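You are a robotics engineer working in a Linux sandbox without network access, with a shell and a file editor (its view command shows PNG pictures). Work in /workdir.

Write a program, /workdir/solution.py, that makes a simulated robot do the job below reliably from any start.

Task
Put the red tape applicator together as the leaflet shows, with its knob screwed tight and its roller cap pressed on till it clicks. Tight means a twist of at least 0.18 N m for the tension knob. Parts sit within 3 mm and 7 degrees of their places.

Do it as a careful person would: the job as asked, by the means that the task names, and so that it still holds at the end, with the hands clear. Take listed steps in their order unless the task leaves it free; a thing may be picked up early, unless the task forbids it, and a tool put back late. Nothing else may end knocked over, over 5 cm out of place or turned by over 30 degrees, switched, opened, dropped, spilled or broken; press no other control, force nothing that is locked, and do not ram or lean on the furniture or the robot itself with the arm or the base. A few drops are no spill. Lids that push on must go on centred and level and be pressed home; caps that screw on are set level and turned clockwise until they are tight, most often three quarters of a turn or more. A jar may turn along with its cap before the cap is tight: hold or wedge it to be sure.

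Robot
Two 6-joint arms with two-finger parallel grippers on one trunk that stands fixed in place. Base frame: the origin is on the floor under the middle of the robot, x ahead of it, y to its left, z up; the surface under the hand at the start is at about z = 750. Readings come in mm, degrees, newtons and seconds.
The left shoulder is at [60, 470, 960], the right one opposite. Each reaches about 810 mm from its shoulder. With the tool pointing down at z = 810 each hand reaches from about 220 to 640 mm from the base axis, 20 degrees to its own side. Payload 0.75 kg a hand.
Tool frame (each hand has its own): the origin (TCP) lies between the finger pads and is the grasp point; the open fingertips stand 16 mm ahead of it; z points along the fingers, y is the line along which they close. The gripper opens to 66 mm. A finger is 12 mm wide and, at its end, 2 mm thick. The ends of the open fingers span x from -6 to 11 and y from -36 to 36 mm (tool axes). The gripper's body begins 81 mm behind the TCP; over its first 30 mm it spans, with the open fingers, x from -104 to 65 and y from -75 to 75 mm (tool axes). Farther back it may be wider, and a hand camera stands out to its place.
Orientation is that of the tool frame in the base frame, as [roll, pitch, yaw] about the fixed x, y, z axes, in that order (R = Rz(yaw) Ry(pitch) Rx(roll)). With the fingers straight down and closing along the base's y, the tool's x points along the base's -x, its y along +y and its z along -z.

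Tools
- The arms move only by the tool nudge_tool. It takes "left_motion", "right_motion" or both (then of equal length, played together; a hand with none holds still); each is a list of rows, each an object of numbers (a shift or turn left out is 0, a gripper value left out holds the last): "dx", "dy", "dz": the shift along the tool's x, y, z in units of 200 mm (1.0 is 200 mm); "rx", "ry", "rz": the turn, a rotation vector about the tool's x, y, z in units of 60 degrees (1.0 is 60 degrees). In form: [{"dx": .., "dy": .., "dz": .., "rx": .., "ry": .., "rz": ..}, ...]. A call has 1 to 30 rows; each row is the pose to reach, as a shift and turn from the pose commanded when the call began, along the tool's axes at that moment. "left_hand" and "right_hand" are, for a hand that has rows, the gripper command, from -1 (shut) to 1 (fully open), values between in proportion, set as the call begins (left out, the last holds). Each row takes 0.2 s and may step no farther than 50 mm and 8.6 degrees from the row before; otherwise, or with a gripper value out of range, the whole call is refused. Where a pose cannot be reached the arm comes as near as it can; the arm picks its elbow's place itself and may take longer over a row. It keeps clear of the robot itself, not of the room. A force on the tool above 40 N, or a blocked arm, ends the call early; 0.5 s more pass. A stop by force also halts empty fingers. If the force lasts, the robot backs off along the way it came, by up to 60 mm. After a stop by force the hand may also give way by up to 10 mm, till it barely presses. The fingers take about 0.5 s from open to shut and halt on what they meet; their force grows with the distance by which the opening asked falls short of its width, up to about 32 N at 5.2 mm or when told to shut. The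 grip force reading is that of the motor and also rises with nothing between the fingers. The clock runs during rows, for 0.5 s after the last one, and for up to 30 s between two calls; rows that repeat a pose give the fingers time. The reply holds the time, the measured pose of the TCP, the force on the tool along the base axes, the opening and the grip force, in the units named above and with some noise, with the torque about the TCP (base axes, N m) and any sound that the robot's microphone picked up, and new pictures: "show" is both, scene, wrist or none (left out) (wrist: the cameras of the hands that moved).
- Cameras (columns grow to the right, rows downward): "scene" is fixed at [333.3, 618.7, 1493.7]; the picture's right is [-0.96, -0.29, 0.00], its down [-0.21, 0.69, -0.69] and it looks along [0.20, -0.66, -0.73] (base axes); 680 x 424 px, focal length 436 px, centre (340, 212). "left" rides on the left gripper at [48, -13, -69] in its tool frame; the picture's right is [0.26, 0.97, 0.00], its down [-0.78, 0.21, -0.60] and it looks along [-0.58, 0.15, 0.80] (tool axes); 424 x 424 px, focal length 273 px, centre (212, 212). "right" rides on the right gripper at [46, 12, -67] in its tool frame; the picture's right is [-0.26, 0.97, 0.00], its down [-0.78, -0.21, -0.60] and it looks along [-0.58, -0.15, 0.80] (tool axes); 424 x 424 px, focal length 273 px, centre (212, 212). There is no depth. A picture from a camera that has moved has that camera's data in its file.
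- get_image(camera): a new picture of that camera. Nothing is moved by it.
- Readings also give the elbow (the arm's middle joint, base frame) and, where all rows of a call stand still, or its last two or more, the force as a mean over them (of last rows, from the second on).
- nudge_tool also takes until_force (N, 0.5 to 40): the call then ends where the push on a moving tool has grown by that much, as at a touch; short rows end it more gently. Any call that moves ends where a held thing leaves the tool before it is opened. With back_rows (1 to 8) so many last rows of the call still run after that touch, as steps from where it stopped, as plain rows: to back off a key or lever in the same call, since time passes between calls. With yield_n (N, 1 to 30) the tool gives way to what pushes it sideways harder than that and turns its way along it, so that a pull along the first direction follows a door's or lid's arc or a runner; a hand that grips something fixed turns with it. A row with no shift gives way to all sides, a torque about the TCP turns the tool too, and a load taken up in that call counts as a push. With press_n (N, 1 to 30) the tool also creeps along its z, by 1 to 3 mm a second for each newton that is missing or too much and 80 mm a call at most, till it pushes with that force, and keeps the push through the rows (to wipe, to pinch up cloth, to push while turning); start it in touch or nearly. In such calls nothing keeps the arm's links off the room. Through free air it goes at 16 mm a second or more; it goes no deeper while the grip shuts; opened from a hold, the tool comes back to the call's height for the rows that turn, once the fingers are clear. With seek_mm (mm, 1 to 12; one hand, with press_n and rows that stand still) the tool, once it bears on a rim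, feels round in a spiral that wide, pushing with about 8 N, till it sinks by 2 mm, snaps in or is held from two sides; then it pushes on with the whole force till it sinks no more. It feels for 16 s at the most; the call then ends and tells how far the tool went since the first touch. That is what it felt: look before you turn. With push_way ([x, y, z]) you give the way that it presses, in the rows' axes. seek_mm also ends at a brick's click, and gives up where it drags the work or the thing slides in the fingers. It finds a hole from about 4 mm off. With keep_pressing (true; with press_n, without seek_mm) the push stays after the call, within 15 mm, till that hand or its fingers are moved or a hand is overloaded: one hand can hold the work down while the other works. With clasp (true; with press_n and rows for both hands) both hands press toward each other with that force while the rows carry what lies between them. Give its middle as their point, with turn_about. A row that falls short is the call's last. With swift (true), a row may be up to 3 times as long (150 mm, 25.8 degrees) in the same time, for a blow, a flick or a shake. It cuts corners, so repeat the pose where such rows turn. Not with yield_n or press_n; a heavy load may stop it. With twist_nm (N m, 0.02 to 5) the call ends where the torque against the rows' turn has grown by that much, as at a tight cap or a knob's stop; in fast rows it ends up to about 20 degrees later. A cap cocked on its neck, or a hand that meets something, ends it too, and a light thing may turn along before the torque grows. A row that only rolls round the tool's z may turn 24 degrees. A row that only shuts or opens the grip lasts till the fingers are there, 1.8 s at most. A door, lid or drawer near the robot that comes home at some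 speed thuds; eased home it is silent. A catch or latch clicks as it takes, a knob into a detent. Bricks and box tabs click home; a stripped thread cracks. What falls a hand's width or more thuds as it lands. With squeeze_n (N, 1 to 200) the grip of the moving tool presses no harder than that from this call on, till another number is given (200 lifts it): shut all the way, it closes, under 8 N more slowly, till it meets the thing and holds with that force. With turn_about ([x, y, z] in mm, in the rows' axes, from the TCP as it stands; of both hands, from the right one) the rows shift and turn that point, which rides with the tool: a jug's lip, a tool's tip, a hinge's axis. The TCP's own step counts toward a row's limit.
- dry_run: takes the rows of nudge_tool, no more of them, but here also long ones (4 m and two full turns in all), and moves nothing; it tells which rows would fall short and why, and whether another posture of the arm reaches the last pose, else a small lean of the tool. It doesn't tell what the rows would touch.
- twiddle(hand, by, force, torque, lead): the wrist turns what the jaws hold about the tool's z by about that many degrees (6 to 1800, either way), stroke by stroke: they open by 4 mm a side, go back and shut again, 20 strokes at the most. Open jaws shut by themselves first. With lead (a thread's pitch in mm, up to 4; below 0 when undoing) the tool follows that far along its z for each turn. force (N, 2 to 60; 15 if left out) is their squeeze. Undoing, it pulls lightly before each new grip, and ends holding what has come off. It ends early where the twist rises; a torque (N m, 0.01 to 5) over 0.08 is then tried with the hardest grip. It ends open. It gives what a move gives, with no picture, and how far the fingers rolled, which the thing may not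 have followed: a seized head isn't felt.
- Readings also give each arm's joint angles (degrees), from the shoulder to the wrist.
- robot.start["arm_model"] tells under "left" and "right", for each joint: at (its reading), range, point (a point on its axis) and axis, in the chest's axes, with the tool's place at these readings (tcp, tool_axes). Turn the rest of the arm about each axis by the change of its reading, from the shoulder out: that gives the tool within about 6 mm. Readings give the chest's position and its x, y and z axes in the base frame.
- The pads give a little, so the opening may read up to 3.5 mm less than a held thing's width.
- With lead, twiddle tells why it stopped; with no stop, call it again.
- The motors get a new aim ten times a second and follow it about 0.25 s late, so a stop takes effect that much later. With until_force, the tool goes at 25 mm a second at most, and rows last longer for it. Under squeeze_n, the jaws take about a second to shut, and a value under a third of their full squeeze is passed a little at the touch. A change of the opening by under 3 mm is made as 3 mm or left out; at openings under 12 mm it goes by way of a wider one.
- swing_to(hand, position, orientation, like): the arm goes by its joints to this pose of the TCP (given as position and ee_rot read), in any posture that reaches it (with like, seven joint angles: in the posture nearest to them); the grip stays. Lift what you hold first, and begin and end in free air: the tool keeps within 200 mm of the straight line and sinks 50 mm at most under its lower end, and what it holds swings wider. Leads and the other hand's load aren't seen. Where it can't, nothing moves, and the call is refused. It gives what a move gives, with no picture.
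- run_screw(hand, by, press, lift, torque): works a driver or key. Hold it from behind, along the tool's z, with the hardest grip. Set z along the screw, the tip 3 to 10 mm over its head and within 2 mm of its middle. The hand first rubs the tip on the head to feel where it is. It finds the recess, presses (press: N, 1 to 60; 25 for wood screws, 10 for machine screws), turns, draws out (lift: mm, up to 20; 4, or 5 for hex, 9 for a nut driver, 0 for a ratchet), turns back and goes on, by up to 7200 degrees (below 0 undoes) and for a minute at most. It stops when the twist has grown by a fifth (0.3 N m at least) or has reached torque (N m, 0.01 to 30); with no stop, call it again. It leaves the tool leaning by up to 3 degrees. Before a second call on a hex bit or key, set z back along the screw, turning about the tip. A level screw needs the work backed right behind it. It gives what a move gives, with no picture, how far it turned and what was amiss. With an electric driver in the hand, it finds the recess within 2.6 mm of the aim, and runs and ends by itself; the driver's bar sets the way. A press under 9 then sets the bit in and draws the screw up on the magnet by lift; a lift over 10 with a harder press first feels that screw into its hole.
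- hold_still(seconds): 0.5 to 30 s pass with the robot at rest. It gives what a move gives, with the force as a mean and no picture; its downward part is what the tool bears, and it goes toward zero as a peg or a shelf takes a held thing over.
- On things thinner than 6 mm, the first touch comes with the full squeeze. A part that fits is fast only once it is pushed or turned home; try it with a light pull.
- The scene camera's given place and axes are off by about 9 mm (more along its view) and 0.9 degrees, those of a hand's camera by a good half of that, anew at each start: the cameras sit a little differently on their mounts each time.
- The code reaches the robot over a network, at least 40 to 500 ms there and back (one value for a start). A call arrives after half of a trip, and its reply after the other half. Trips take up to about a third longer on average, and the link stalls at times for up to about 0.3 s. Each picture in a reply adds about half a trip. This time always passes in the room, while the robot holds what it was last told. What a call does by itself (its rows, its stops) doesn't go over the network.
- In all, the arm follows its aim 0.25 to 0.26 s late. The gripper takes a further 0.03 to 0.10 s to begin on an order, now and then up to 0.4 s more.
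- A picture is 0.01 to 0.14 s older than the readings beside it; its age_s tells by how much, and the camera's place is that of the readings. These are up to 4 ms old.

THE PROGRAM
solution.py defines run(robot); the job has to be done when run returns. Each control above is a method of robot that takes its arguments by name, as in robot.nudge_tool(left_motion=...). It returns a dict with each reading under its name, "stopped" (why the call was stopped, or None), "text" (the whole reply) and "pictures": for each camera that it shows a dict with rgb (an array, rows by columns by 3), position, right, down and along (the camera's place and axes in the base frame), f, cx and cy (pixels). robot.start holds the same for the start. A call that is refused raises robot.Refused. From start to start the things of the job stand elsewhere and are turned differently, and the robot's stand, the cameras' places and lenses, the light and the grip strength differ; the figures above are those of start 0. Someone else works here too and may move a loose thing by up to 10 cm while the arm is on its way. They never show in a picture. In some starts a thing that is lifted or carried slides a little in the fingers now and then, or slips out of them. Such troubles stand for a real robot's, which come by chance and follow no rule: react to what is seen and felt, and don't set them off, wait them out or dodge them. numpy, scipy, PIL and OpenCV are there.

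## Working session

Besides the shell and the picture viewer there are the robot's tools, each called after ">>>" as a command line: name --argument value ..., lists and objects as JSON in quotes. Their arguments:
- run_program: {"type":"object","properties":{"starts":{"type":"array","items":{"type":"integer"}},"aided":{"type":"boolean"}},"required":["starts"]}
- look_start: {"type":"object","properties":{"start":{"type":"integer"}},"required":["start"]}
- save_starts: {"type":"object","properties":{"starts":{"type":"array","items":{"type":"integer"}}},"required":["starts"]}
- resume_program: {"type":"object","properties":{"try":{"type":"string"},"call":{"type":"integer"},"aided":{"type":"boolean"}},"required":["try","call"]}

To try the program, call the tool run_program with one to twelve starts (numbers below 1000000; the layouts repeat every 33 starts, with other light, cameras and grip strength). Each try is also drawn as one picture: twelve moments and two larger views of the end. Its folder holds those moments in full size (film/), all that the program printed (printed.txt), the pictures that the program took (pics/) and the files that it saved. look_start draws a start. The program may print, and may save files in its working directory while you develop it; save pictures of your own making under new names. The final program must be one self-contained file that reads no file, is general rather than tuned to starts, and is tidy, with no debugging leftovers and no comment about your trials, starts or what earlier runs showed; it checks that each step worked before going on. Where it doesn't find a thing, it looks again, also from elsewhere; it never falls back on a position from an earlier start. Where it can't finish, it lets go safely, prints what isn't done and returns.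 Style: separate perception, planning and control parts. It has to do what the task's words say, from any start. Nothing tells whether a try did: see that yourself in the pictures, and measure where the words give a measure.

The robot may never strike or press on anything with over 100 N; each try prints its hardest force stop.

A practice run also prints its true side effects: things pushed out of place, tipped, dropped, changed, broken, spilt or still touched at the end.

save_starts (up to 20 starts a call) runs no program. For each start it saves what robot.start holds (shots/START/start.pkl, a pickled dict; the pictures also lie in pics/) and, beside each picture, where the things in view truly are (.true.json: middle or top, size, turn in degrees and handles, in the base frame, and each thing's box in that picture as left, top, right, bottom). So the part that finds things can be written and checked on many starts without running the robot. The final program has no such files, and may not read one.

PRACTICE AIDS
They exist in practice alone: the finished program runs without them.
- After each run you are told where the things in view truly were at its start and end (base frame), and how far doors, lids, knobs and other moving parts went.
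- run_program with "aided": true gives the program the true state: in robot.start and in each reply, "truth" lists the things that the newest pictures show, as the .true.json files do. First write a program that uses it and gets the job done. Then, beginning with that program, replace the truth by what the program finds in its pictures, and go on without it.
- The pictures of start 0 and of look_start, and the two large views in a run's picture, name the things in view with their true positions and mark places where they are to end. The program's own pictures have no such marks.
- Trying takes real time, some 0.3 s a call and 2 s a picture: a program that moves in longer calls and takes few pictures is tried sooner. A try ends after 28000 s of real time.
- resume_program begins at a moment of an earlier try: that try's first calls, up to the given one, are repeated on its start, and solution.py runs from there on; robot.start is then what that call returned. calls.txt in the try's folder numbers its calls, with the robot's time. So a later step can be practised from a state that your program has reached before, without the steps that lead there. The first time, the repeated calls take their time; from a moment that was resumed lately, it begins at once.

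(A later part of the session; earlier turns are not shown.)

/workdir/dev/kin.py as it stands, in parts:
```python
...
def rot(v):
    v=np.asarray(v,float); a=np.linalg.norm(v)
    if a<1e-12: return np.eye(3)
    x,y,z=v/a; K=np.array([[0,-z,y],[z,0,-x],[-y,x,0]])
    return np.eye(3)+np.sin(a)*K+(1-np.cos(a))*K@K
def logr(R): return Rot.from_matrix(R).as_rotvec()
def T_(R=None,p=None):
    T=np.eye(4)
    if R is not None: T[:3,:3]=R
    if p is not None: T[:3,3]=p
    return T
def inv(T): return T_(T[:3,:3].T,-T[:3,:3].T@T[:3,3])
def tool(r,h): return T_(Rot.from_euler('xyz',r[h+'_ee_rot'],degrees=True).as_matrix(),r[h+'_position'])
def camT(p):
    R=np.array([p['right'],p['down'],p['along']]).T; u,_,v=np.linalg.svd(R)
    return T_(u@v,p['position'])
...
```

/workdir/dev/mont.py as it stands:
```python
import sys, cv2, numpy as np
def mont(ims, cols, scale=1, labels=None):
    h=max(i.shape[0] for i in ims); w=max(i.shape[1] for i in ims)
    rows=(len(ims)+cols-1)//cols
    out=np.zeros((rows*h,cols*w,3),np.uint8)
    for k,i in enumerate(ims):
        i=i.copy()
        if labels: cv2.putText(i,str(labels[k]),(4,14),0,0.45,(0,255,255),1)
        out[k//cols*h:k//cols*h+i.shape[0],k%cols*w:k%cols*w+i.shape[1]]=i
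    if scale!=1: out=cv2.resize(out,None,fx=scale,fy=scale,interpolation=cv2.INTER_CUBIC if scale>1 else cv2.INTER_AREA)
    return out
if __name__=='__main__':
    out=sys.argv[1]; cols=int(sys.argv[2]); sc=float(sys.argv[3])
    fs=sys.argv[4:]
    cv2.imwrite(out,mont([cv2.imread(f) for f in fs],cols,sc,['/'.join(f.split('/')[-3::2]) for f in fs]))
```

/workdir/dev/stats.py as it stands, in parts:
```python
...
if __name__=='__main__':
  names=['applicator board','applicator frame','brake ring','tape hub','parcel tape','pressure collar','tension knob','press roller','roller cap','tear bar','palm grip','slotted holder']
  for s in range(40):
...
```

View /workdir/v/a.png

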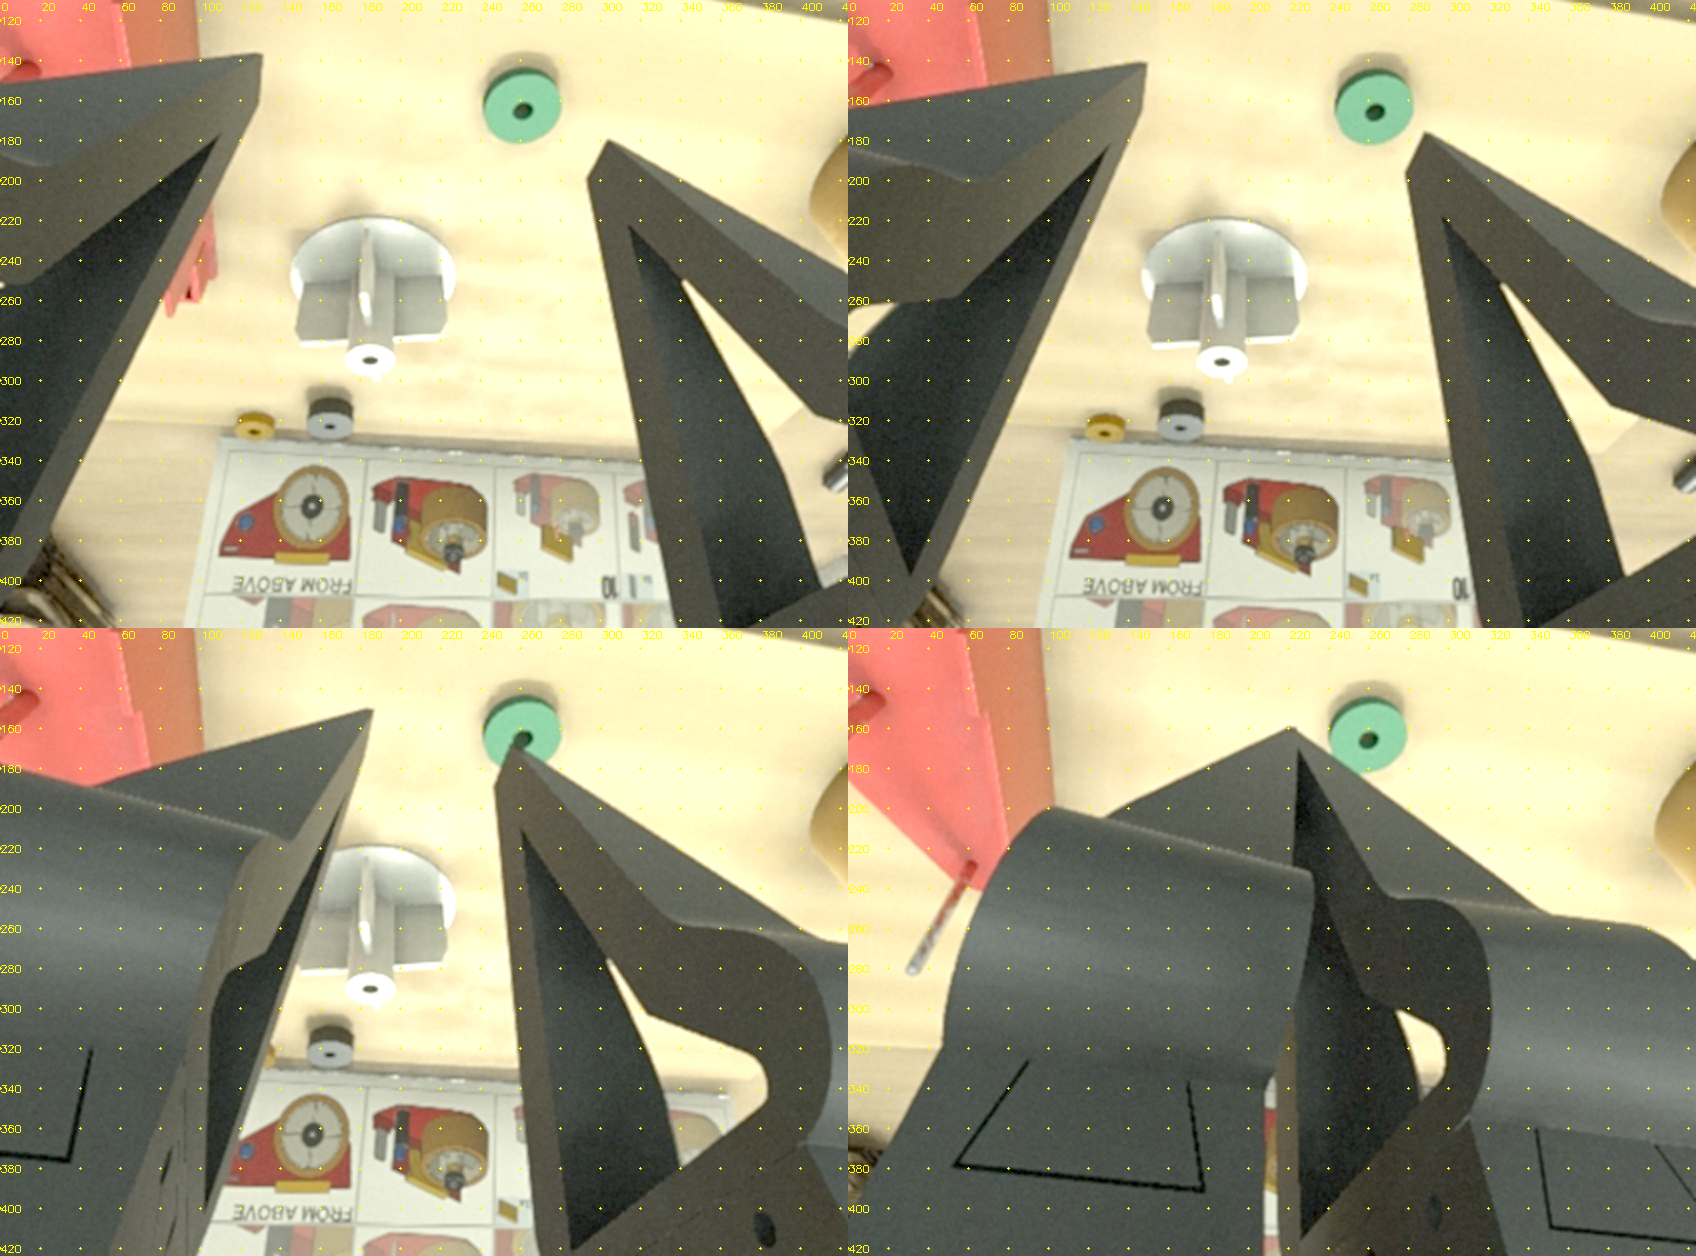

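```bash
cd /workdir; cat > dev/vis.py <<'E'
import numpy as np, cv2
from kin import *
def prism(poly,z0,z1):
    P=np.array(poly,float); d=np.roll(P,-1,0)-P
    if np.sum(P[:,0]*d[:,1]-P[:,1]*d[:,0])<0: P=P[::-1]; d=np.roll(P,-1,0)-P
    n=np.c_[d[:,1],-d[:,0]]/np.linalg.norm(d,axis=1)[:,None]
    return np.vstack([np.c_[n,np.zeros(len(P)),(n*P).sum(1)],[0,0,1,z1],[0,0,-1,-z0]])
def rect(x0,x1,y0,y1): return [(x0,y0),(x1,y0),(x1,y1),(x0,y1)]
def ngon(r,n=24,c=(0,0),ph=0): 
    a=ph+np.arange(n)*2*np.pi/n; return np.c_[c[0]+r*np.cos(a),c[1]+r*np.sin(a)]
def loop(P): return [(P[i-1],P[i]) for i in range(len(P))]
def atz(poly,z): return [(x,y,z) for x,y in poly]
def posts(poly,z0,z1): return [((x,y,z0),(x,y,z1)) for x,y in poly]
def blocked(eye,X,solids,shrink=.15,far=1.):
    out=np.zeros(len(X),bool); D=X-eye
    for S in solids:
        num=S[:,3]-shrink-S[:,:3]@eye; den=D@S[:,:3].T; den=np.where(abs(den)<1e-9,1e-9,den); t=num/den
        out|=np.where(den<0,t,0).max(1)<np.minimum(np.where(den>0,t,np.inf).min(1),far)
    return out
def proj(C,f=273.2): return C[...,:2]/C[...,2:]*f+212
def profiles(img,uv,n,R,step=.5):
    s=np.arange(-R,R+1e-6,step); t=np.c_[-n[:,1],n[:,0]]; out=0
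    for k in (-1,0,1):
        P=(uv[:,None]+s[None,:,None]*n[:,None]+k*t[:,None]-.5).astype(np.float32)
        out=out+cv2.remap(img,P[...,0],P[...,1],cv2.INTER_LINEAR,borderMode=cv2.BORDER_REPLICATE)
    return s,out/3
def peak(s,g,w):
    pk=np.zeros_like(g,bool); pk[:,1:-1]=(g[:,1:-1]>=g[:,:-2])&(g[:,1:-1]>g[:,2:])
    sc=np.where(pk,g*w,0); i=sc.argmax(1).clip(1,len(s)-2); r=np.arange(len(g)); a,b,c=g[r,i-1],g[r,i],g[r,i+1]
    return s[i]+(s[1]-s[0])*np.clip(.5*(a-c)/np.minimum(a-2*b+c,-1e-9),-1,1),np.where(sc.max(1)>0,b,0)
def search(img,uv,n,R,pol=None):
    s,P=profiles(img,uv,n,R+1.5); G=P[:,3:]-P[:,:-3]; s=(s[3:]+s[:-3])/2
    g=np.linalg.norm(G,axis=2) if G.ndim==3 else (G*pol[:,None] if pol is not None else abs(G))
    return peak(s,g,np.exp(-.5*(s/R)**2))
E
cat > dev/ba_f.py <<'E'
import sys; sys.path.insert(0,'/workdir/dev')
from vis import *; import pickle
from scipy.optimize import least_squares
from mont import mont
np.set_printoptions(precision=2,suppress=True,linewidth=170)
MOUNT={'left':T_(rot(np.radians([-31.16,-23.99,72.42])),[47.8,-12.3,-69.8])}
L=pickle.load(open('runs/007_start24/log.pkl','rb'))
C=inv(tool(L[0],'right'))@camT(L[0]['pictures']['right']); print(C[:3,3],np.degrees(logr(C[:3,:3])))
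for s in range(0,40,4):
    d=pickle.load(open(f'shots/{s}/start.pkl','rb'))
    print(s,*[(lambda C:(C[:3,3],np.degrees(logr(C[:3,:3]))))(inv(tool(d,h))@camT(d['pictures'][h])) for h in ('left','right')])
# hand-picked corners
obs=[(65.9,-1,'A',(131,137)),(65.9,-1,'B',(129.5,161)),(65.9,1,'A',(304,180)),(65.9,1,'B',(293,199)),(53,-1,'A',(149,141)),(53,-1,'B',(146.5,165)),(53,1,'A',(288.5,176)),(53,1,'B',(279,195)),(26,-1,'A',(186.5,150.5)),(26,-1,'B',(182,172)),(26,1,'B',(247.5,189)),(0,1,'A',(223,160))]
def res(x):
    M=MOUNT['left']@T_(None,x[:3]); P={'A':(x[3],x[5],16),'B':(x[4],x[5],x[6])}; r=[]
    for w,s,k,uv in obs:
        p=np.array([P[k][0],s*(w/2+P[k][1]),P[k][2],1]); r+=list(proj((inv(M)@p)[:3])-uv)
    return np.r_[r,x[3]+x[4],x[5]]
s=least_squares(res,[0,0,0,6,-6,0,16]); print(s.x,s.fun)
E
python3 dev/ba_f.py
```

```text
[ 48.1   12.18 -69.42] [-25.73 -33.36 100.74]
0 (array([ 47.71, -12.03, -69.96]), array([-31.2 , -24.  ,  72.44])) (array([ 45.58,  13.23, -67.04]), array([-25.67, -33.36, 100.9 ]))
4 (array([ 48.31, -12.99, -69.8 ]), array([-31.16, -23.98,  72.42])) (array([ 48.75,  12.49, -69.63]), array([-25.65, -33.34, 100.77]))
8 (array([ 48.98, -12.74, -69.35]), array([-31.13, -24.02,  72.46])) (array([ 48.82,  13.05, -69.26]), array([-25.63, -33.44, 100.85]))
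12 (array([ 48.23, -12.35, -69.96]), array([-31.19, -23.96,  72.42])) (array([ 48.62,  12.88, -69.23]), array([-25.74, -33.39, 100.83]))
16 (array([ 48.  , -12.13, -69.66]), array([-31.27, -23.95,  72.41])) (array([ 47.79,  13.56, -69.62]), array([-25.71, -33.39, 100.76]))
20 (array([ 47.72, -13.35, -69.64]), array([-31.2 , -23.94,  72.49])) (array([ 47.44,  11.99, -69.55]), array([-25.62, -33.34, 100.92]))
24 (array([ 47.73, -12.85, -69.78]), array([-31.15, -23.97,  72.38])) (array([ 48.1 ,  12.18, -69.42]), array([-25.73, -33.36, 100.74]))
28 (array([ 47.45, -12.91, -69.83]), array([-31.22, -23.92,  72.5 ])) (array([ 46.76,  11.99, -69.57]), array([-25.71, -33.33, 100.84]))
32 (array([ 48.1 , -12.55, -69.71]), array([-31.21, -24.09,  72.37])) (array([ 47.93,  13.3 , -69.37]), array([-25.68, -33.42, 100.72]))
36 (array([ 47.53, -13.14, -69.88]), array([-31.13, -24.12,  72.38])) (array([ 47.69,  11.73, -69.74]), array([-25.73, -33.5 , 100.76]))
[-2.8   4.19 -6.05  4.83 -4.83  0.43 16.45] [ 0.09  0.2  -0.32 -0.2   0.1  -0.48  0.24 -0.25  0.39  0.68 -0.06 -0.21  0.34 -0.21 -0.3   0.38  0.01  0.26 -0.47  0.91 -0.09 -0.86  0.04 -0.31  0.    0.43]
```

```bash
cd /workdir; cat > dev/ba_f.py <<'E'
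import sys; sys.path.insert(0,'/workdir/dev')
from vis import *; import pickle
from scipy.optimize import least_squares
from mont import mont
np.set_printoptions(precision=2,suppress=True,linewidth=170)
MOUNT={'left':T_(rot(np.radians([-31.18,-24.0,72.42])),[47.9,-12.6,-69.7]),'right':T_(rot(np.radians([-25.69,-33.39,100.8])),[47.9,12.6,-69.5])}
# params: xa, xb, zb, t0, ox, oy, lx, gap
def pts(g,w):
    xa,xb,zb,t0,ox,oy,lx,gap=g; X=[];D=[]
    for s in (-1,1):
        y=w/2+gap
        for a,d,ts in (((xa,y+t0,16),(ox,oy,-1),np.linspace(2,26,25)),((xb,y,zb),(lx,0,-1),np.linspace(2,45,30)),((xa,y,16),(xb-xa,0,zb-16),np.linspace(.15,.85,12))):
            for t in ts: X.append((np.array(a)+t*np.array(d))*[1,s,1]); D.append(np.array(d)*[1,s,1])
    return np.array(X),np.array(D)
if __name__=='__main__':
  M0=MOUNT['left']@T_(None,[-2.8,4.19,-6.05])
  g=np.array([4.83,-4.83,16.4,.5,.3,.35,-.25,.3])
  def r0(x):
    r=[]
    for w,s,k,uv in [(65.9,-1,0,(0,149)),(65.9,-1,1,(26,375)),(65.9,1,0,(424,246)),(65.9,1,1,(336,424)),(26,-1,0,(45,189)),(26,1,0,(400,262)),(26,1,1,(268,424)),(0,1,0,(351,253)),(0,-1,0,(130,204))]:
        X,D=pts(np.r_[g[:4],x,g[7]],w); X=X[(s+1)//2*67+25*k:][[0,20]]; U=proj((X-M0[:3,3])@M0[:3,:3]); d=U[1]-U[0]; e=uv-U[0]; r.append((d[0]*e[1]-d[1]*e[0])/np.linalg.norm(d))
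    return r
  s=least_squares(r0,g[4:7]); print(s.x,s.fun); g[4:7]=s.x
  sets=[]
  for st in (3,24,13):
    L=pickle.load(open(f'runs/007_start{st}/log.pkl','rb'))
    for h in MOUNT:
        v=[(r[h+'_gripper_width'],r['pictures'][h]['rgb']) for r in L[1:] if h in r['pictures']]
        sets.append([h,[v[i] for i in (4,9,18,19,20,23)],np.zeros(6)])
  for st in range(40):
    d=pickle.load(open(f'shots/{st}/start.pkl','rb'))
    for h in MOUNT: sets.append([h,[(d[h+'_gripper_width'],d['pictures'][h]['rgb'])],np.zeros(6)])
  def UV(g,h,x,w):
    M=MOUNT[h]@T_(rot(x[3:]),x[:3]); X,D=pts(g,w); return proj((X-M[:3,3])@M[:3,:3]),proj((X+D*.01-M[:3,3])@M[:3,:3])
  for it,R in enumerate([30,30,20,12,8,5,3,2,2,2,2]):
    H=np.zeros((8+6*len(sets),)*2); b=np.zeros(len(H)); allr=[]
    for k,(h,views,x) in enumerate(sets):
      idx=np.r_[0:8,8+6*k:14+6*k]
      for w,im in views:
        im=cv2.GaussianBlur(im.astype(np.float32),(0,0),.6); lum=im.sum(2)/3
        U,U2=UV(g,h,x,w); t=U2-U; t/=np.linalg.norm(t,axis=1)[:,None]; n=np.c_[-t[:,1],t[:,0]]
        sg=np.tile(np.r_[np.ones(25),-np.ones(42)],2)*np.repeat([1,-1],67); n*=sg[:,None]
        o,gr=search(np.log(lum+12) if R>3 else lum,U,n,R,np.ones(len(U))); ok=(gr>(.15 if R>3 else 6))&(U>3).all(1)&(U<421).all(1)
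        Jm=np.zeros((len(U),14))
        for j in range(14):
            e=np.zeros(14); e[j]=1e-4; Jm[:,j]=((UV(g+e[:8],h,x+e[8:],w)[0]-U)*n).sum(1)/1e-4
        W=ok/(1+(o/(R*.25))**2)/.3**2/4; H[np.ix_(idx,idx)]+=Jm.T@(Jm*W[:,None]); b[idx]+=Jm.T@(W*o); allr+=list(o[ok])
      P=1/np.r_[3,3,4,[np.radians(.4)]*3]**2; H[idx[8:],idx[8:]]+=P; b[idx[8:]]-=P*x
    H[range(8),range(8)]+=1e9 if it<5 else 1e-2
    d=np.linalg.solve(H,b); g=g+d[:8]
    for k,S in enumerate(sets): S[2]=S[2]+d[8+6*k:14+6*k]
    print(R,len(allr),np.median(np.abs(allr)),g)
  Xs=np.array([S[2] for S in sets]); Xs[:,3:]*=57.3; print(Xs[:6]); print(Xs[::2].mean(0),Xs[::2].std(0),Xs[1::2].mean(0),Xs[1::2].std(0)); print([Xs[6+2*s+i] for s in (3,24,13) for i in (0,1)]); print(np.round(g,3).tolist())
  pickle.dump([S[2] for S in sets],open('dev/mounts.pkl','wb'))
  ims=[]
  for h,views,x in sets[6:6+24]:
    w,im=views[0]; im=im[:,:,::-1].copy()
    for u in UV(g,h,x,w)[0]: cv2.circle(im,(int(u[0]),int(u[1])),0,(0,255,0),-1)
    ims.append(im)
  cv2.imwrite('v/a.png',mont(ims,6,.75))
E
python3 dev/ba_f.py
```

```text
[ 0.21  0.43 -0.18] [ 4.13 13.1  -0.18  9.62  1.63  2.59 -4.22  1.88 -1.13]
30 14964 8.363042008832327 [ 4.83 -4.83 16.4   0.5   0.21  0.43 -0.18  0.3 ]
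30 15176 1.150908815416985 [ 4.83 -4.83 16.4   0.5   0.21  0.43 -0.18  0.3 ]
20 14929 0.5891711876615987 [ 4.83 -4.83 16.4   0.5   0.21  0.43 -0.18  0.3 ]
12 14594 0.4274255082499058 [ 4.83 -4.83 16.4   0.5   0.21  0.43 -0.18  0.3 ]
8 14262 0.36190793670404087 [ 4.83 -4.83 16.4   0.5   0.21  0.43 -0.18  0.3 ]
5 13895 0.32875048191989253 [ 6.88 -2.98 16.47  1.72  0.26  0.25 -0.18  0.69]
3 13474 0.320642887509638 [ 7.24 -3.16 16.34  0.95  0.25  0.27 -0.17  0.82]
2 13057 0.15001185116575172 [ 7.48 -3.02 16.32  0.62  0.25  0.27 -0.17  0.84]
2 13055 0.14553388175971166 [ 7.68 -2.86 16.31  0.43  0.25  0.27 -0.17  0.84]
2 13139 0.14329301835946148 [ 7.74 -2.83 16.29  0.34  0.25  0.27 -0.17  0.84]
2 13163 0.1416084201424827 [ 7.79 -2.79 16.28  0.3   0.25  0.28 -0.17  0.83]
[[ 1.9   0.28  7.09  0.4  -0.98 -0.27]
 [-3.29  0.09 -1.63  0.57  2.03  0.38]
 [ 2.06  4.29 -9.34  0.81 -1.91 -0.48]
 [-6.5   1.82 -4.81  1.52  1.87  0.61]
 [ 8.79 -6.46  0.85 -4.65 -4.33  8.58]
 [-2.49  2.86 -7.82  1.29  1.9   0.58]]
[ 1.69  1.75 -1.13  0.18 -1.38 -0.36] [2.77 3.54 6.64 0.91 0.87 1.52] [-2.8   1.34 -2.72  0.47  1.39  0.37] [2.33 3.54 6.09 0.51 0.75 0.68]
[array([ 2.45, -0.28,  7.03, -0.  , -1.3 , -0.39]), array([-3.18, -0.25, -1.56,  0.38,  1.96,  0.39]), array([ 1.73,  3.77, -9.19,  0.56, -1.73, -0.49]), array([-6.26,  1.23, -4.68,  1.2 ,  1.74,  0.62]), array([ 0.51,  4.14, -1.07, -0.43,  0.81,  0.92]), array([-1.93,  2.02, -7.74,  0.82,  1.59,  0.6 ])]
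[7.791, -2.787, 16.282, 0.295, 0.251, 0.275, -0.17, 0.83]
```

View /workdir/v/a.png

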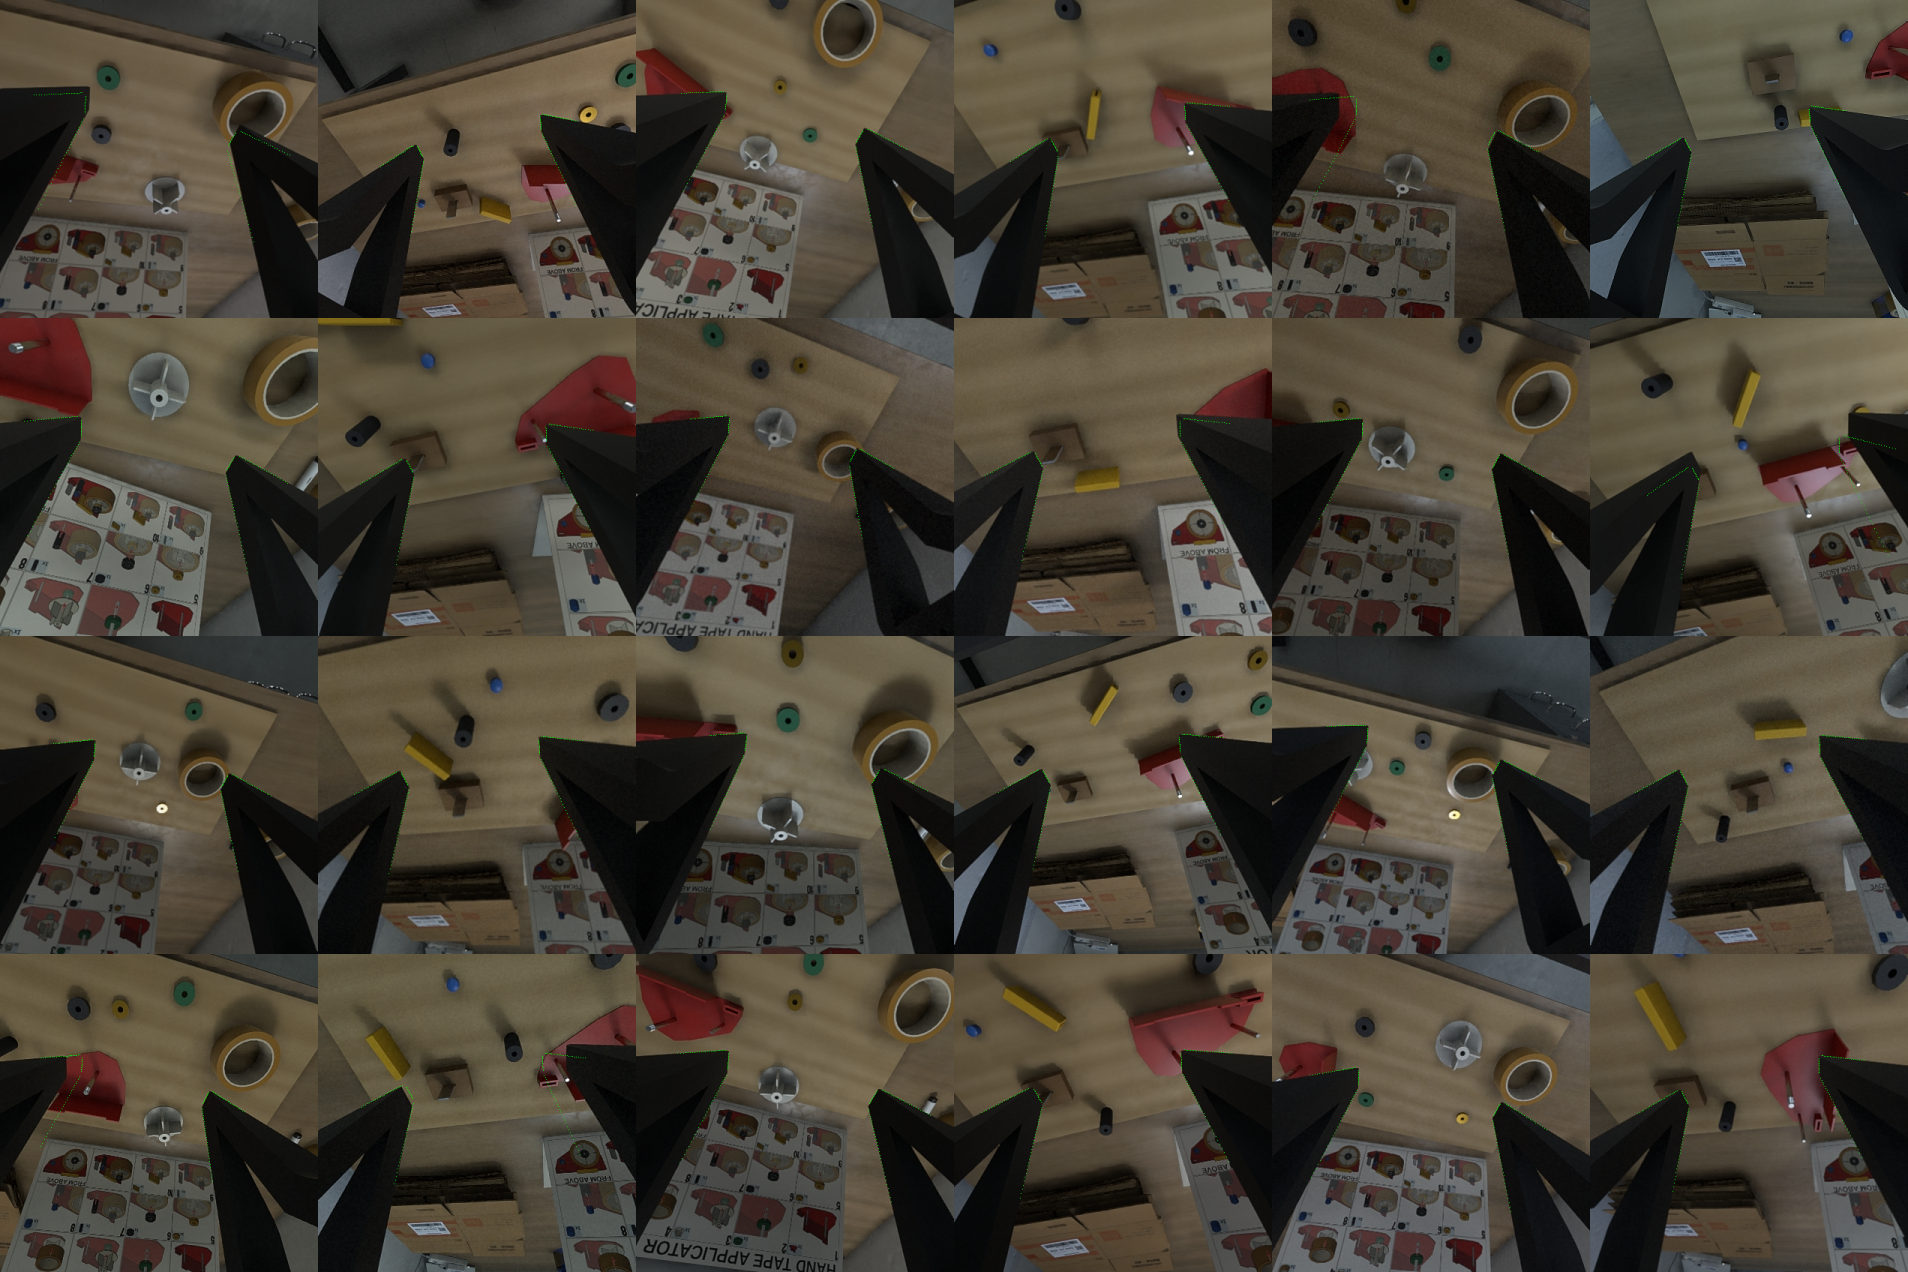

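```bash
cd /workdir; python3 - <<'E'
s=open('dev/ba_f.py').read()
s=s.replace("xa,xb,zb,t0,ox,oy,lx,gap=g","xa,xb,zb,t0,ox,oy,lx,gap,ly=g").replace("(lx,0,-1)","(lx,ly,-1)")
a=s.index("  M0=MOUNT"); b=s.index("  sets=[]")
s=s[:a]+"  g=np.array([7.791, -2.787, 16.282, 0.295, 0.251, 0.275, -0.17, 0.5,0.02])\n"+s[b:]
s=s.replace("8+6*","9+6*").replace("0:8,","0:9,").replace("14+6*k","15+6*k").replace("len(U),14","len(U),15").replace("range(14)","range(15)").replace("zeros(14)","zeros(15)").replace("e[:8]","e[:9]").replace("e[8:]","e[9:]").replace("idx[8:]","idx[9:]").replace("range(8)","range(9)").replace("d[:8]","d[:9]")
s=s.replace("  for it,R in enumerate([30,30,20,12,8,5,3,2,2,2,2]):","""  grid=np.array(np.meshgrid(np.arange(-10,10.1,1),np.arange(-10,10.1,1),np.arange(-16,16.1,2))).reshape(3,-1).T
  for S in sets:
    h,views,x=S; w,im=views[0]; im=cv2.GaussianBlur(im.astype(np.float32),(0,0),1.5); lum=np.log(im.max(2)+12)
    U,U2=UV(g,h,x,w); t=U2-U; t/=np.linalg.norm(t,axis=1)[:,None]; n=np.c_[-t[:,1],t[:,0]]*(np.tile(np.r_[np.ones(25),-np.ones(42)],2)*np.repeat([1,-1],67))[:,None]
    X=(pts(g,w)[0]-MOUNT[h][:3,3])@MOUNT[h][:3,:3]; U=proj(X[None]-grid[:,None])
    f=lambda P: cv2.remap(lum,P[...,0].astype(np.float32),P[...,1].astype(np.float32),cv2.INTER_LINEAR,borderMode=cv2.BORDER_REPLICATE)
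    sc=np.clip(f(U+4*n)-f(U-4*n),-.3,.5).sum(1); S[2]=np.r_[grid[sc.argmax()],0,0,0]
  for it,R in enumerate([6,4,4,3,3,3,3,2,2,2,2,2,2,2]):""").replace("it<5","it<2")
open('dev/ba_f.py','w').write(s)
E
python3 dev/ba_f.py | tail -n 12
```

```text
2 14799 0.07998735601416301 [ 8.86 -0.89 16.06  2.16  0.2   0.43 -0.36 -0.04  0.1 ]
2 14800 0.0798839788960853 [ 8.86 -0.89 16.06  2.16  0.2   0.43 -0.36 -0.04  0.1 ]
2 14800 0.08000035898609666 [ 8.86 -0.89 16.06  2.16  0.2   0.43 -0.36 -0.04  0.1 ]
[[-0.19 -2.28  8.54 -0.06  0.39  0.13]
 [-0.07 -3.41  0.02 -0.34  0.14 -0.02]
 [-1.75  0.55 -7.52 -0.15  0.14  0.02]
 [-4.53 -1.73 -3.36  0.57  0.73  0.36]
 [ 0.71  5.56  0.64  0.19  0.18 -0.5 ]
 [ 1.17 -0.95 -6.06  0.26 -0.11  0.14]]
[-0.92  0.42  0.31 -0.03  0.13 -0.05] [3.42 3.49 6.2  0.29 0.29 0.3 ] [-0.55 -0.43 -0.58  0.01 -0.06  0.08] [2.97 2.02 6.3  0.25 0.3  0.3 ]
[array([-0.14, -2.3 ,  8.59, -0.08,  0.35,  0.12]), array([-0.31, -3.29, -0.04, -0.29,  0.29, -0.02]), array([-1.73,  0.49, -7.55, -0.19,  0.13,  0.02]), array([-4.25, -1.83, -3.35,  0.5 ,  0.58,  0.36]), array([ 0.68,  5.43,  0.68,  0.11,  0.19, -0.5 ]), array([ 1.24, -1.11, -6.11,  0.14, -0.15,  0.13])]
[8.862, -0.892, 16.056, 2.162, 0.204, 0.429, -0.361, -0.045, 0.1]
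```

```bash
cd /workdir; cat >> dev/vis.py <<'E'
MOUNT={'left':T_(rot(np.radians([-31.18,-24.0,72.42])),[47.9,-12.6,-69.7]),'right':T_(rot(np.radians([-25.69,-33.39,100.8])),[47.9,12.6,-69.5])}
def app(T,X): return np.asarray(X)@T[:3,:3].T+T[:3,3]
def finger_mask(M,w,grow=4):
    m=np.zeros((424,424),np.uint8)
    for s in (-1,1):
        P=np.array([(8.86+.204*t,w/2+2.16+.429*t,16-t) for t in (0,50)]+[(8.86+.204*t,w/2+.1*t,16-t) for t in (0,50)]+[(-.89-.361*t,w/2+.1*t,16-t) for t in (0,75)]+[(-.89,w/2+2,16)])*[1,s,1]
        cv2.fillConvexPoly(m,cv2.convexHull(proj(app(inv(M),P)).round().astype(np.int32)),1)
    return cv2.dilate(m,np.ones((2*grow+1,)*2,np.uint8))>0
def redness(im):
    R,G,B=im.transpose(2,0,1); return (np.minimum(R-G,R-2*G+B)/(R+15)).astype(np.float32)
def sample_edges(E,Tco,sp=3):
    E=np.asarray(E,float); U=proj(app(Tco,E)); n=np.clip(np.linalg.norm(U[:,1]-U[:,0],axis=1)/sp,1,150).round().astype(int)
    i=np.repeat(np.arange(len(E)),n); f=(np.arange(len(i))-np.repeat(np.cumsum(n)-n,n)+.5)/n[i]
    return i,f
E
cat > dev/ba_frame.py <<'E'
import sys; sys.path.insert(0,'/workdir/dev')
from vis import *; import pickle
from mont import mont
np.set_printoptions(precision=2,suppress=True,linewidth=170)
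G0={'p0x': 71.9, 'p0y': 0.3, 'p1x': 2.7, 'p1y': -40.0, 'p2x': -28.2, 'p2y': -52.1, 'p3x': -60.6, 'p3y': -41.8, 'p4x': -83.8, 'p4y': 1.7, 'p5x': -86., 'p5y': 51.,'p6x':85,'p6y':49,'p7x':85,'p7y':36, 't': 3.0, 'sx': -28.3, 'sy': -11.6,'sz':83,'sr':3,'sR':4, 'px': 57.4, 'py': 10.8, 'pz': 66.7,'pr':2,'pR':3, 'kx0': 55.9, 'kx1': 83.8, 'ky0': 36.9, 'ky1': 47.4, 'kz': 21.4, 'lx0': 59.4, 'lx1': 80.8, 'ly0': 40.4, 'ly1': 43.9, 'wx1': 41.5, 'wy': 49.0, 'wo': 52.1, 'wz': 63.1, 'n1': 13.0, 'n0': -60.9, 'nz': 57.5, 'wx0': -84.8}
names=list(G0)
def side(c,r,z0,z1,eye):
    d=eye[:2]-c; L=np.linalg.norm(d); a=np.arctan2(d[1],d[0]); b=np.arccos(min(1,r/L))
    return [((c[0]+r*np.cos(a+s*b),c[1]+r*np.sin(a+s*b),z0),(c[0]+r*np.cos(a+s*b),c[1]+r*np.sin(a+s*b),z1)) for s in (-1,1)]
class O: pass
def model(v,eye):
    g=O(); g.__dict__.update(zip(names,v))
    plate=[(getattr(g,f'p{i}x'),getattr(g,f'p{i}y')) for i in range(8)]
    sock=rect(g.kx0,g.kx1,g.ky0,g.ky1); prof=[(g.wx0,g.t),(g.wx0,g.wz),(g.n0,g.wz),(g.n0,g.nz),(g.n1,g.nz),(g.n1,g.wz),(g.wx1,g.wz),(g.wx1,g.t)]
    E=loop(atz(plate,g.t))+loop(atz(plate,0))+loop(atz(sock,g.kz))+posts(sock,g.t,g.kz)+loop(atz(rect(g.lx0,g.lx1,g.ly0,g.ly1),g.kz))
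    for y in (g.wy,g.wo): E+=loop([(x,y,z) for x,z in prof])[1:]
    E+=[((x,g.wy,z),(x,g.wo,z)) for x,z in prof[1:-1]]
    nred=len(E)
    E+=loop(atz(ngon(g.sr,12,(g.sx,g.sy)),g.sz))+loop(atz(ngon(g.pr,12,(g.px,g.py)),g.pz))+side((g.sx,g.sy),g.sR,20,g.sz-2,eye)+side((g.px,g.py),g.pR,20,g.pz-2,eye)
    red=[prism(cv2.convexHull(np.float32(plate))[:,0],0,g.t),prism(sock,0,g.kz),prism(rect(g.wx0,g.wx1,g.wy,g.wo),0,g.nz),prism(rect(g.wx0,g.n0,g.wy,g.wo),0,g.wz),prism(rect(g.n1,g.wx1,g.wy,g.wo),0,g.wz)]
    pins=[prism(ngon(g.sR-.1,12,(g.sx,g.sy)),0,g.sz-1),prism(ngon(g.pR-.1,12,(g.px,g.py)),0,g.pz-1)]
    return np.array(E,float),nred,red,pins
def measure(v,V,R):
    T=V['T']; eye=inv(T)[:3,3]; E,nred,red,pins=model(v,eye); i,f=sample_edges(E,T); X=E[i,0]+f[:,None]*(E[i,1]-E[i,0])
    C=app(T,X); U=proj(C); t=proj(app(T,X+.001*(E[i,1]-E[i,0])))-U; t/=np.linalg.norm(t,axis=1)[:,None]; n=np.c_[-t[:,1],t[:,0]]
    ok=(U>4).all(1)&(U<420).all(1)&~blocked(eye,X,red+pins); ok[ok]&=~V['mask'][U[ok,1].astype(int),U[ok,0].astype(int)]
    i,f,X,C,U,n=[a[ok] for a in (i,f,X,C,U,n)]
    hit=[blocked(eye,app(inv(T),np.c_[(U+s*.7*n-212)/273.2,np.ones(len(U))]*1000),red,0) for s in (-1,1)]
    pol=(hit[1]*1.-hit[0])*(i<nred); sil=pol!=0
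    if R>2.5:
        o,g=search(V['red'],U,n,R,pol); ok=sil&(g>.04)
    else:
        o,g=search(V['im'],U,n,R); ok=g>6
        o2,g2=search(V['chroma'],U,n,R,pol); o=np.where(sil,o2,o); ok=np.where(sil,g2>4,ok)
    return [a[ok] for a in (i,f,C,U,n,o,sil)]
def jpose(C,n,f=273.2):
    a=np.c_[n*f/C[:,2:],-(n*C[:,:2]).sum(1)*f/C[:,2]**2]; return np.c_[a,np.cross(C,a)]
def views():
    mts=pickle.load(open('/workdir/dev/mounts.pkl','rb')); Vs=[]
    for k,st in enumerate((3,24,13)):
        L=pickle.load(open(f'/workdir/runs/007_start{st}/log.pkl','rb')); t=[t for t in L[0]['truth'] if t['name']=='applicator frame'][0]
        F=T_(rot([0,0,np.radians(t['yaw'])]),[*t['centre'][:2],758])
        for j,h in enumerate(MOUNT):
            x=mts[2*k+j]; M=MOUNT[h]@T_(rot(x[3:]),x[:3])
            for r in [r for r in L[1:] if h in r['pictures']][:18]:
                im=cv2.GaussianBlur(r['pictures'][h]['rgb'].astype(np.float32),(0,0),.5); Rr,Gg,Bb=im.transpose(2,0,1)
                Vs.append(dict(st=st,h=h,M=M,F=F,r={a:b for a,b in r.items() if a not in('pictures','truth','text')},im=im,red=redness(cv2.GaussianBlur(im,(0,0),1)),chroma=np.minimum(Rr-Gg,Rr-2*Gg+Bb),mask=finger_mask(M,r[h+'_gripper_width']),T=inv(tool(r,h)@M)@F))
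    return Vs
if __name__=='__main__':
    Vs=views(); v=np.array(list(G0.values()),float); N=len(v)
    for V in Vs:
        for R in (30,25,20,15,10,6,4,3):
            i,f,C,U,n,o,sil=measure(v,V,R); Jm=jpose(C,n); W=1/(1+(o/(R*.4))**2); P=np.r_[[1/5**2]*3,[1/.05**2]*3]*R
            d=np.linalg.solve(Jm.T@(Jm*W[:,None])+np.diag(P),Jm.T@(W*o)); V['T']=T_(rot(d[3:]),d[:3])@V['T']
    for it,R in enumerate([4,3,3,2.5,2.5,2,2,1.5,1.5,1.5,1.5,1.5]):
        H=np.zeros((N+6*len(Vs),)*2); b=np.zeros(len(H)); allr=[]
        for k,V in enumerate(Vs):
            i,f,C,U,n,o,sil=measure(v,V,R); eye=inv(V['T'])[:3,3]; Jm=np.zeros((len(U),N+6)); Jm[:,N:]=jpose(C,n)
            for j in range(N):
                e=np.zeros(N); e[j]=1e-3; E=model(v+e,eye)[0]; Jm[:,j]=((proj(app(V['T'],E[i,0]+f[:,None]*(E[i,1]-E[i,0])))-U)*n).sum(1)/1e-3
            W=1/(1+(o/(R*.25))**2); idx=np.r_[0:N,N+6*k:N+6*k+6]; H[np.ix_(idx,idx)]+=Jm.T@(Jm*W[:,None]); b[idx]+=Jm.T@(W*o); allr+=list(o); V['q']=(len(o),np.median(abs(o)))
            H[idx[N:],idx[N:]]+=np.r_[[.01]*3,[100]*3]
        H[range(N),range(N)]+=1
        for cs,val in (({'p6x':1},85),({'p5x':1},-85),({'wo':1,'p2y':1},0),({'sz':1},83),({'wx0':1,'p5x':-1},0))[:3]:
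            a=np.zeros(len(H)); 
            for kk,c in cs.items(): a[names.index(kk)]=c
            H+=1e5*np.outer(a,a); b+=1e5*a*(val-a[:N]@v)
        d=np.linalg.solve(H,b); v=v+d[:N]
        for k,V in enumerate(Vs): e=d[N+6*k:N+6*k+6]; V['T']=T_(rot(e[3:]),e[:3])@V['T']
        print(R,len(allr),np.median(np.abs(allr)))
    print({k:round(float(x),2) for k,x in zip(names,v)}); print(np.array([V['q'][1] for V in Vs]))
    pickle.dump((v,[{k:V[k] for k in ('st','h','M','F','r','T','q')} for V in Vs]),open('dev/frame_ba.pkl','wb'))
    ims=[]
    for V in Vs[::19]:
        i,f,C,U,n,o,sil=measure(v,V,1.5); x0,y0=np.clip(U.mean(0)-[110,90],0,[204,244]).astype(int); im=cv2.resize(np.clip(V['im'][y0:y0+180,x0:x0+220,::-1]*1.4,0,255).astype(np.uint8),None,fx=3,fy=3,interpolation=cv2.INTER_CUBIC)
        for u,oo in zip((U-[x0,y0])*3,o): cv2.circle(im,(int(u[0]),int(u[1])),1,(0,255,0) if abs(oo)<.5 else (255,255,0),-1)
        ims.append(im)
    cv2.imwrite('v/a.png',mont(ims,3))
E
time python3 dev/ba_frame.py
```

```text
4 21046 0.31547704019543754
3 22937 0.2003365627641826
3 25208 0.1763515436924038
2.5 47571 0.3301926404237747
2.5 50213 0.1741622475140498
2 50272 0.15692714543715441
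2 50727 0.15354840688587718
1.5 50511 0.148389179594696
1.5 50730 0.14485572987823003
1.5 50857 0.14250724751124516
1.5 50949 0.14032341929845837
1.5 50328 0.223497093655169
{'p0x': 72.69, 'p0y': 0.7, 'p1x': 4.85, 'p1y': -39.24, 'p2x': -24.94, 'p2y': -51.17, 'p3x': -56.99, 'p3y': -41.06, 'p4x': -78.85, 'p4y': 0.75, 'p5x': -85.0, 'p5y': 51.48, 'p6x': 85.0, 'p6y': 51.34, 'p7x': 85.7, 'p7y': 34.59, 't': 0.0, 'sx': -25.14, 'sy': -11.16, 'sz': 81.01, 'sr': 3.14, 'sR': 3.76, 'px': 57.65, 'py': 10.73, 'pz': 63.71, 'pr': 2.1, 'pR': 2.84, 'kx0': 56.82, 'kx1': 84.28, 'ky0': 36.34, 'ky1': 47.07, 'kz': 17.62, 'lx0': 60.19, 'lx1': 81.07, 'ly0': 39.82, 'ly1': 43.68, 'wx1': 42.17, 'wy': 48.68, 'wo': 51.17, 'wz': 59.47, 'n1': 15.17, 'n0': -57.26, 'nz': 53.48, 'wx0': -80.49}
[0.18 0.39 0.17 0.34 0.13 0.27 0.46 0.19 0.32 0.14 0.13 0.34 0.31 0.36 0.28 0.25 0.14 0.33 0.26 0.29 0.22 0.31 0.36 0.12 0.34 0.29 0.35 0.24 0.36 0.34 0.32 0.22 0.23
 0.11 0.18 0.49 0.15 0.36 0.15 0.18 0.16 0.22 0.24 0.13 0.13 0.67 0.31 0.2  0.45 0.13 0.34 0.32 0.5  0.33 0.12 0.18 0.38 0.39 0.11 0.35 0.23 0.23 0.18 0.49 0.44 0.17
 0.21 0.23 0.14 0.13 0.15 0.22 0.23 0.18 0.32 0.17 0.16 0.15 0.2  0.35 0.14 0.21 0.15 0.23 0.19 0.19 0.16 0.2  0.2  0.21 0.84 0.19 0.16 0.46 0.32 0.17 0.6  0.41 0.15
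 0.21 0.28 0.32 0.42 0.3  0.23 0.57 0.17 0.2 ]
real	0m44.582s
user	1m12.532s
sys	0m0.518s
```

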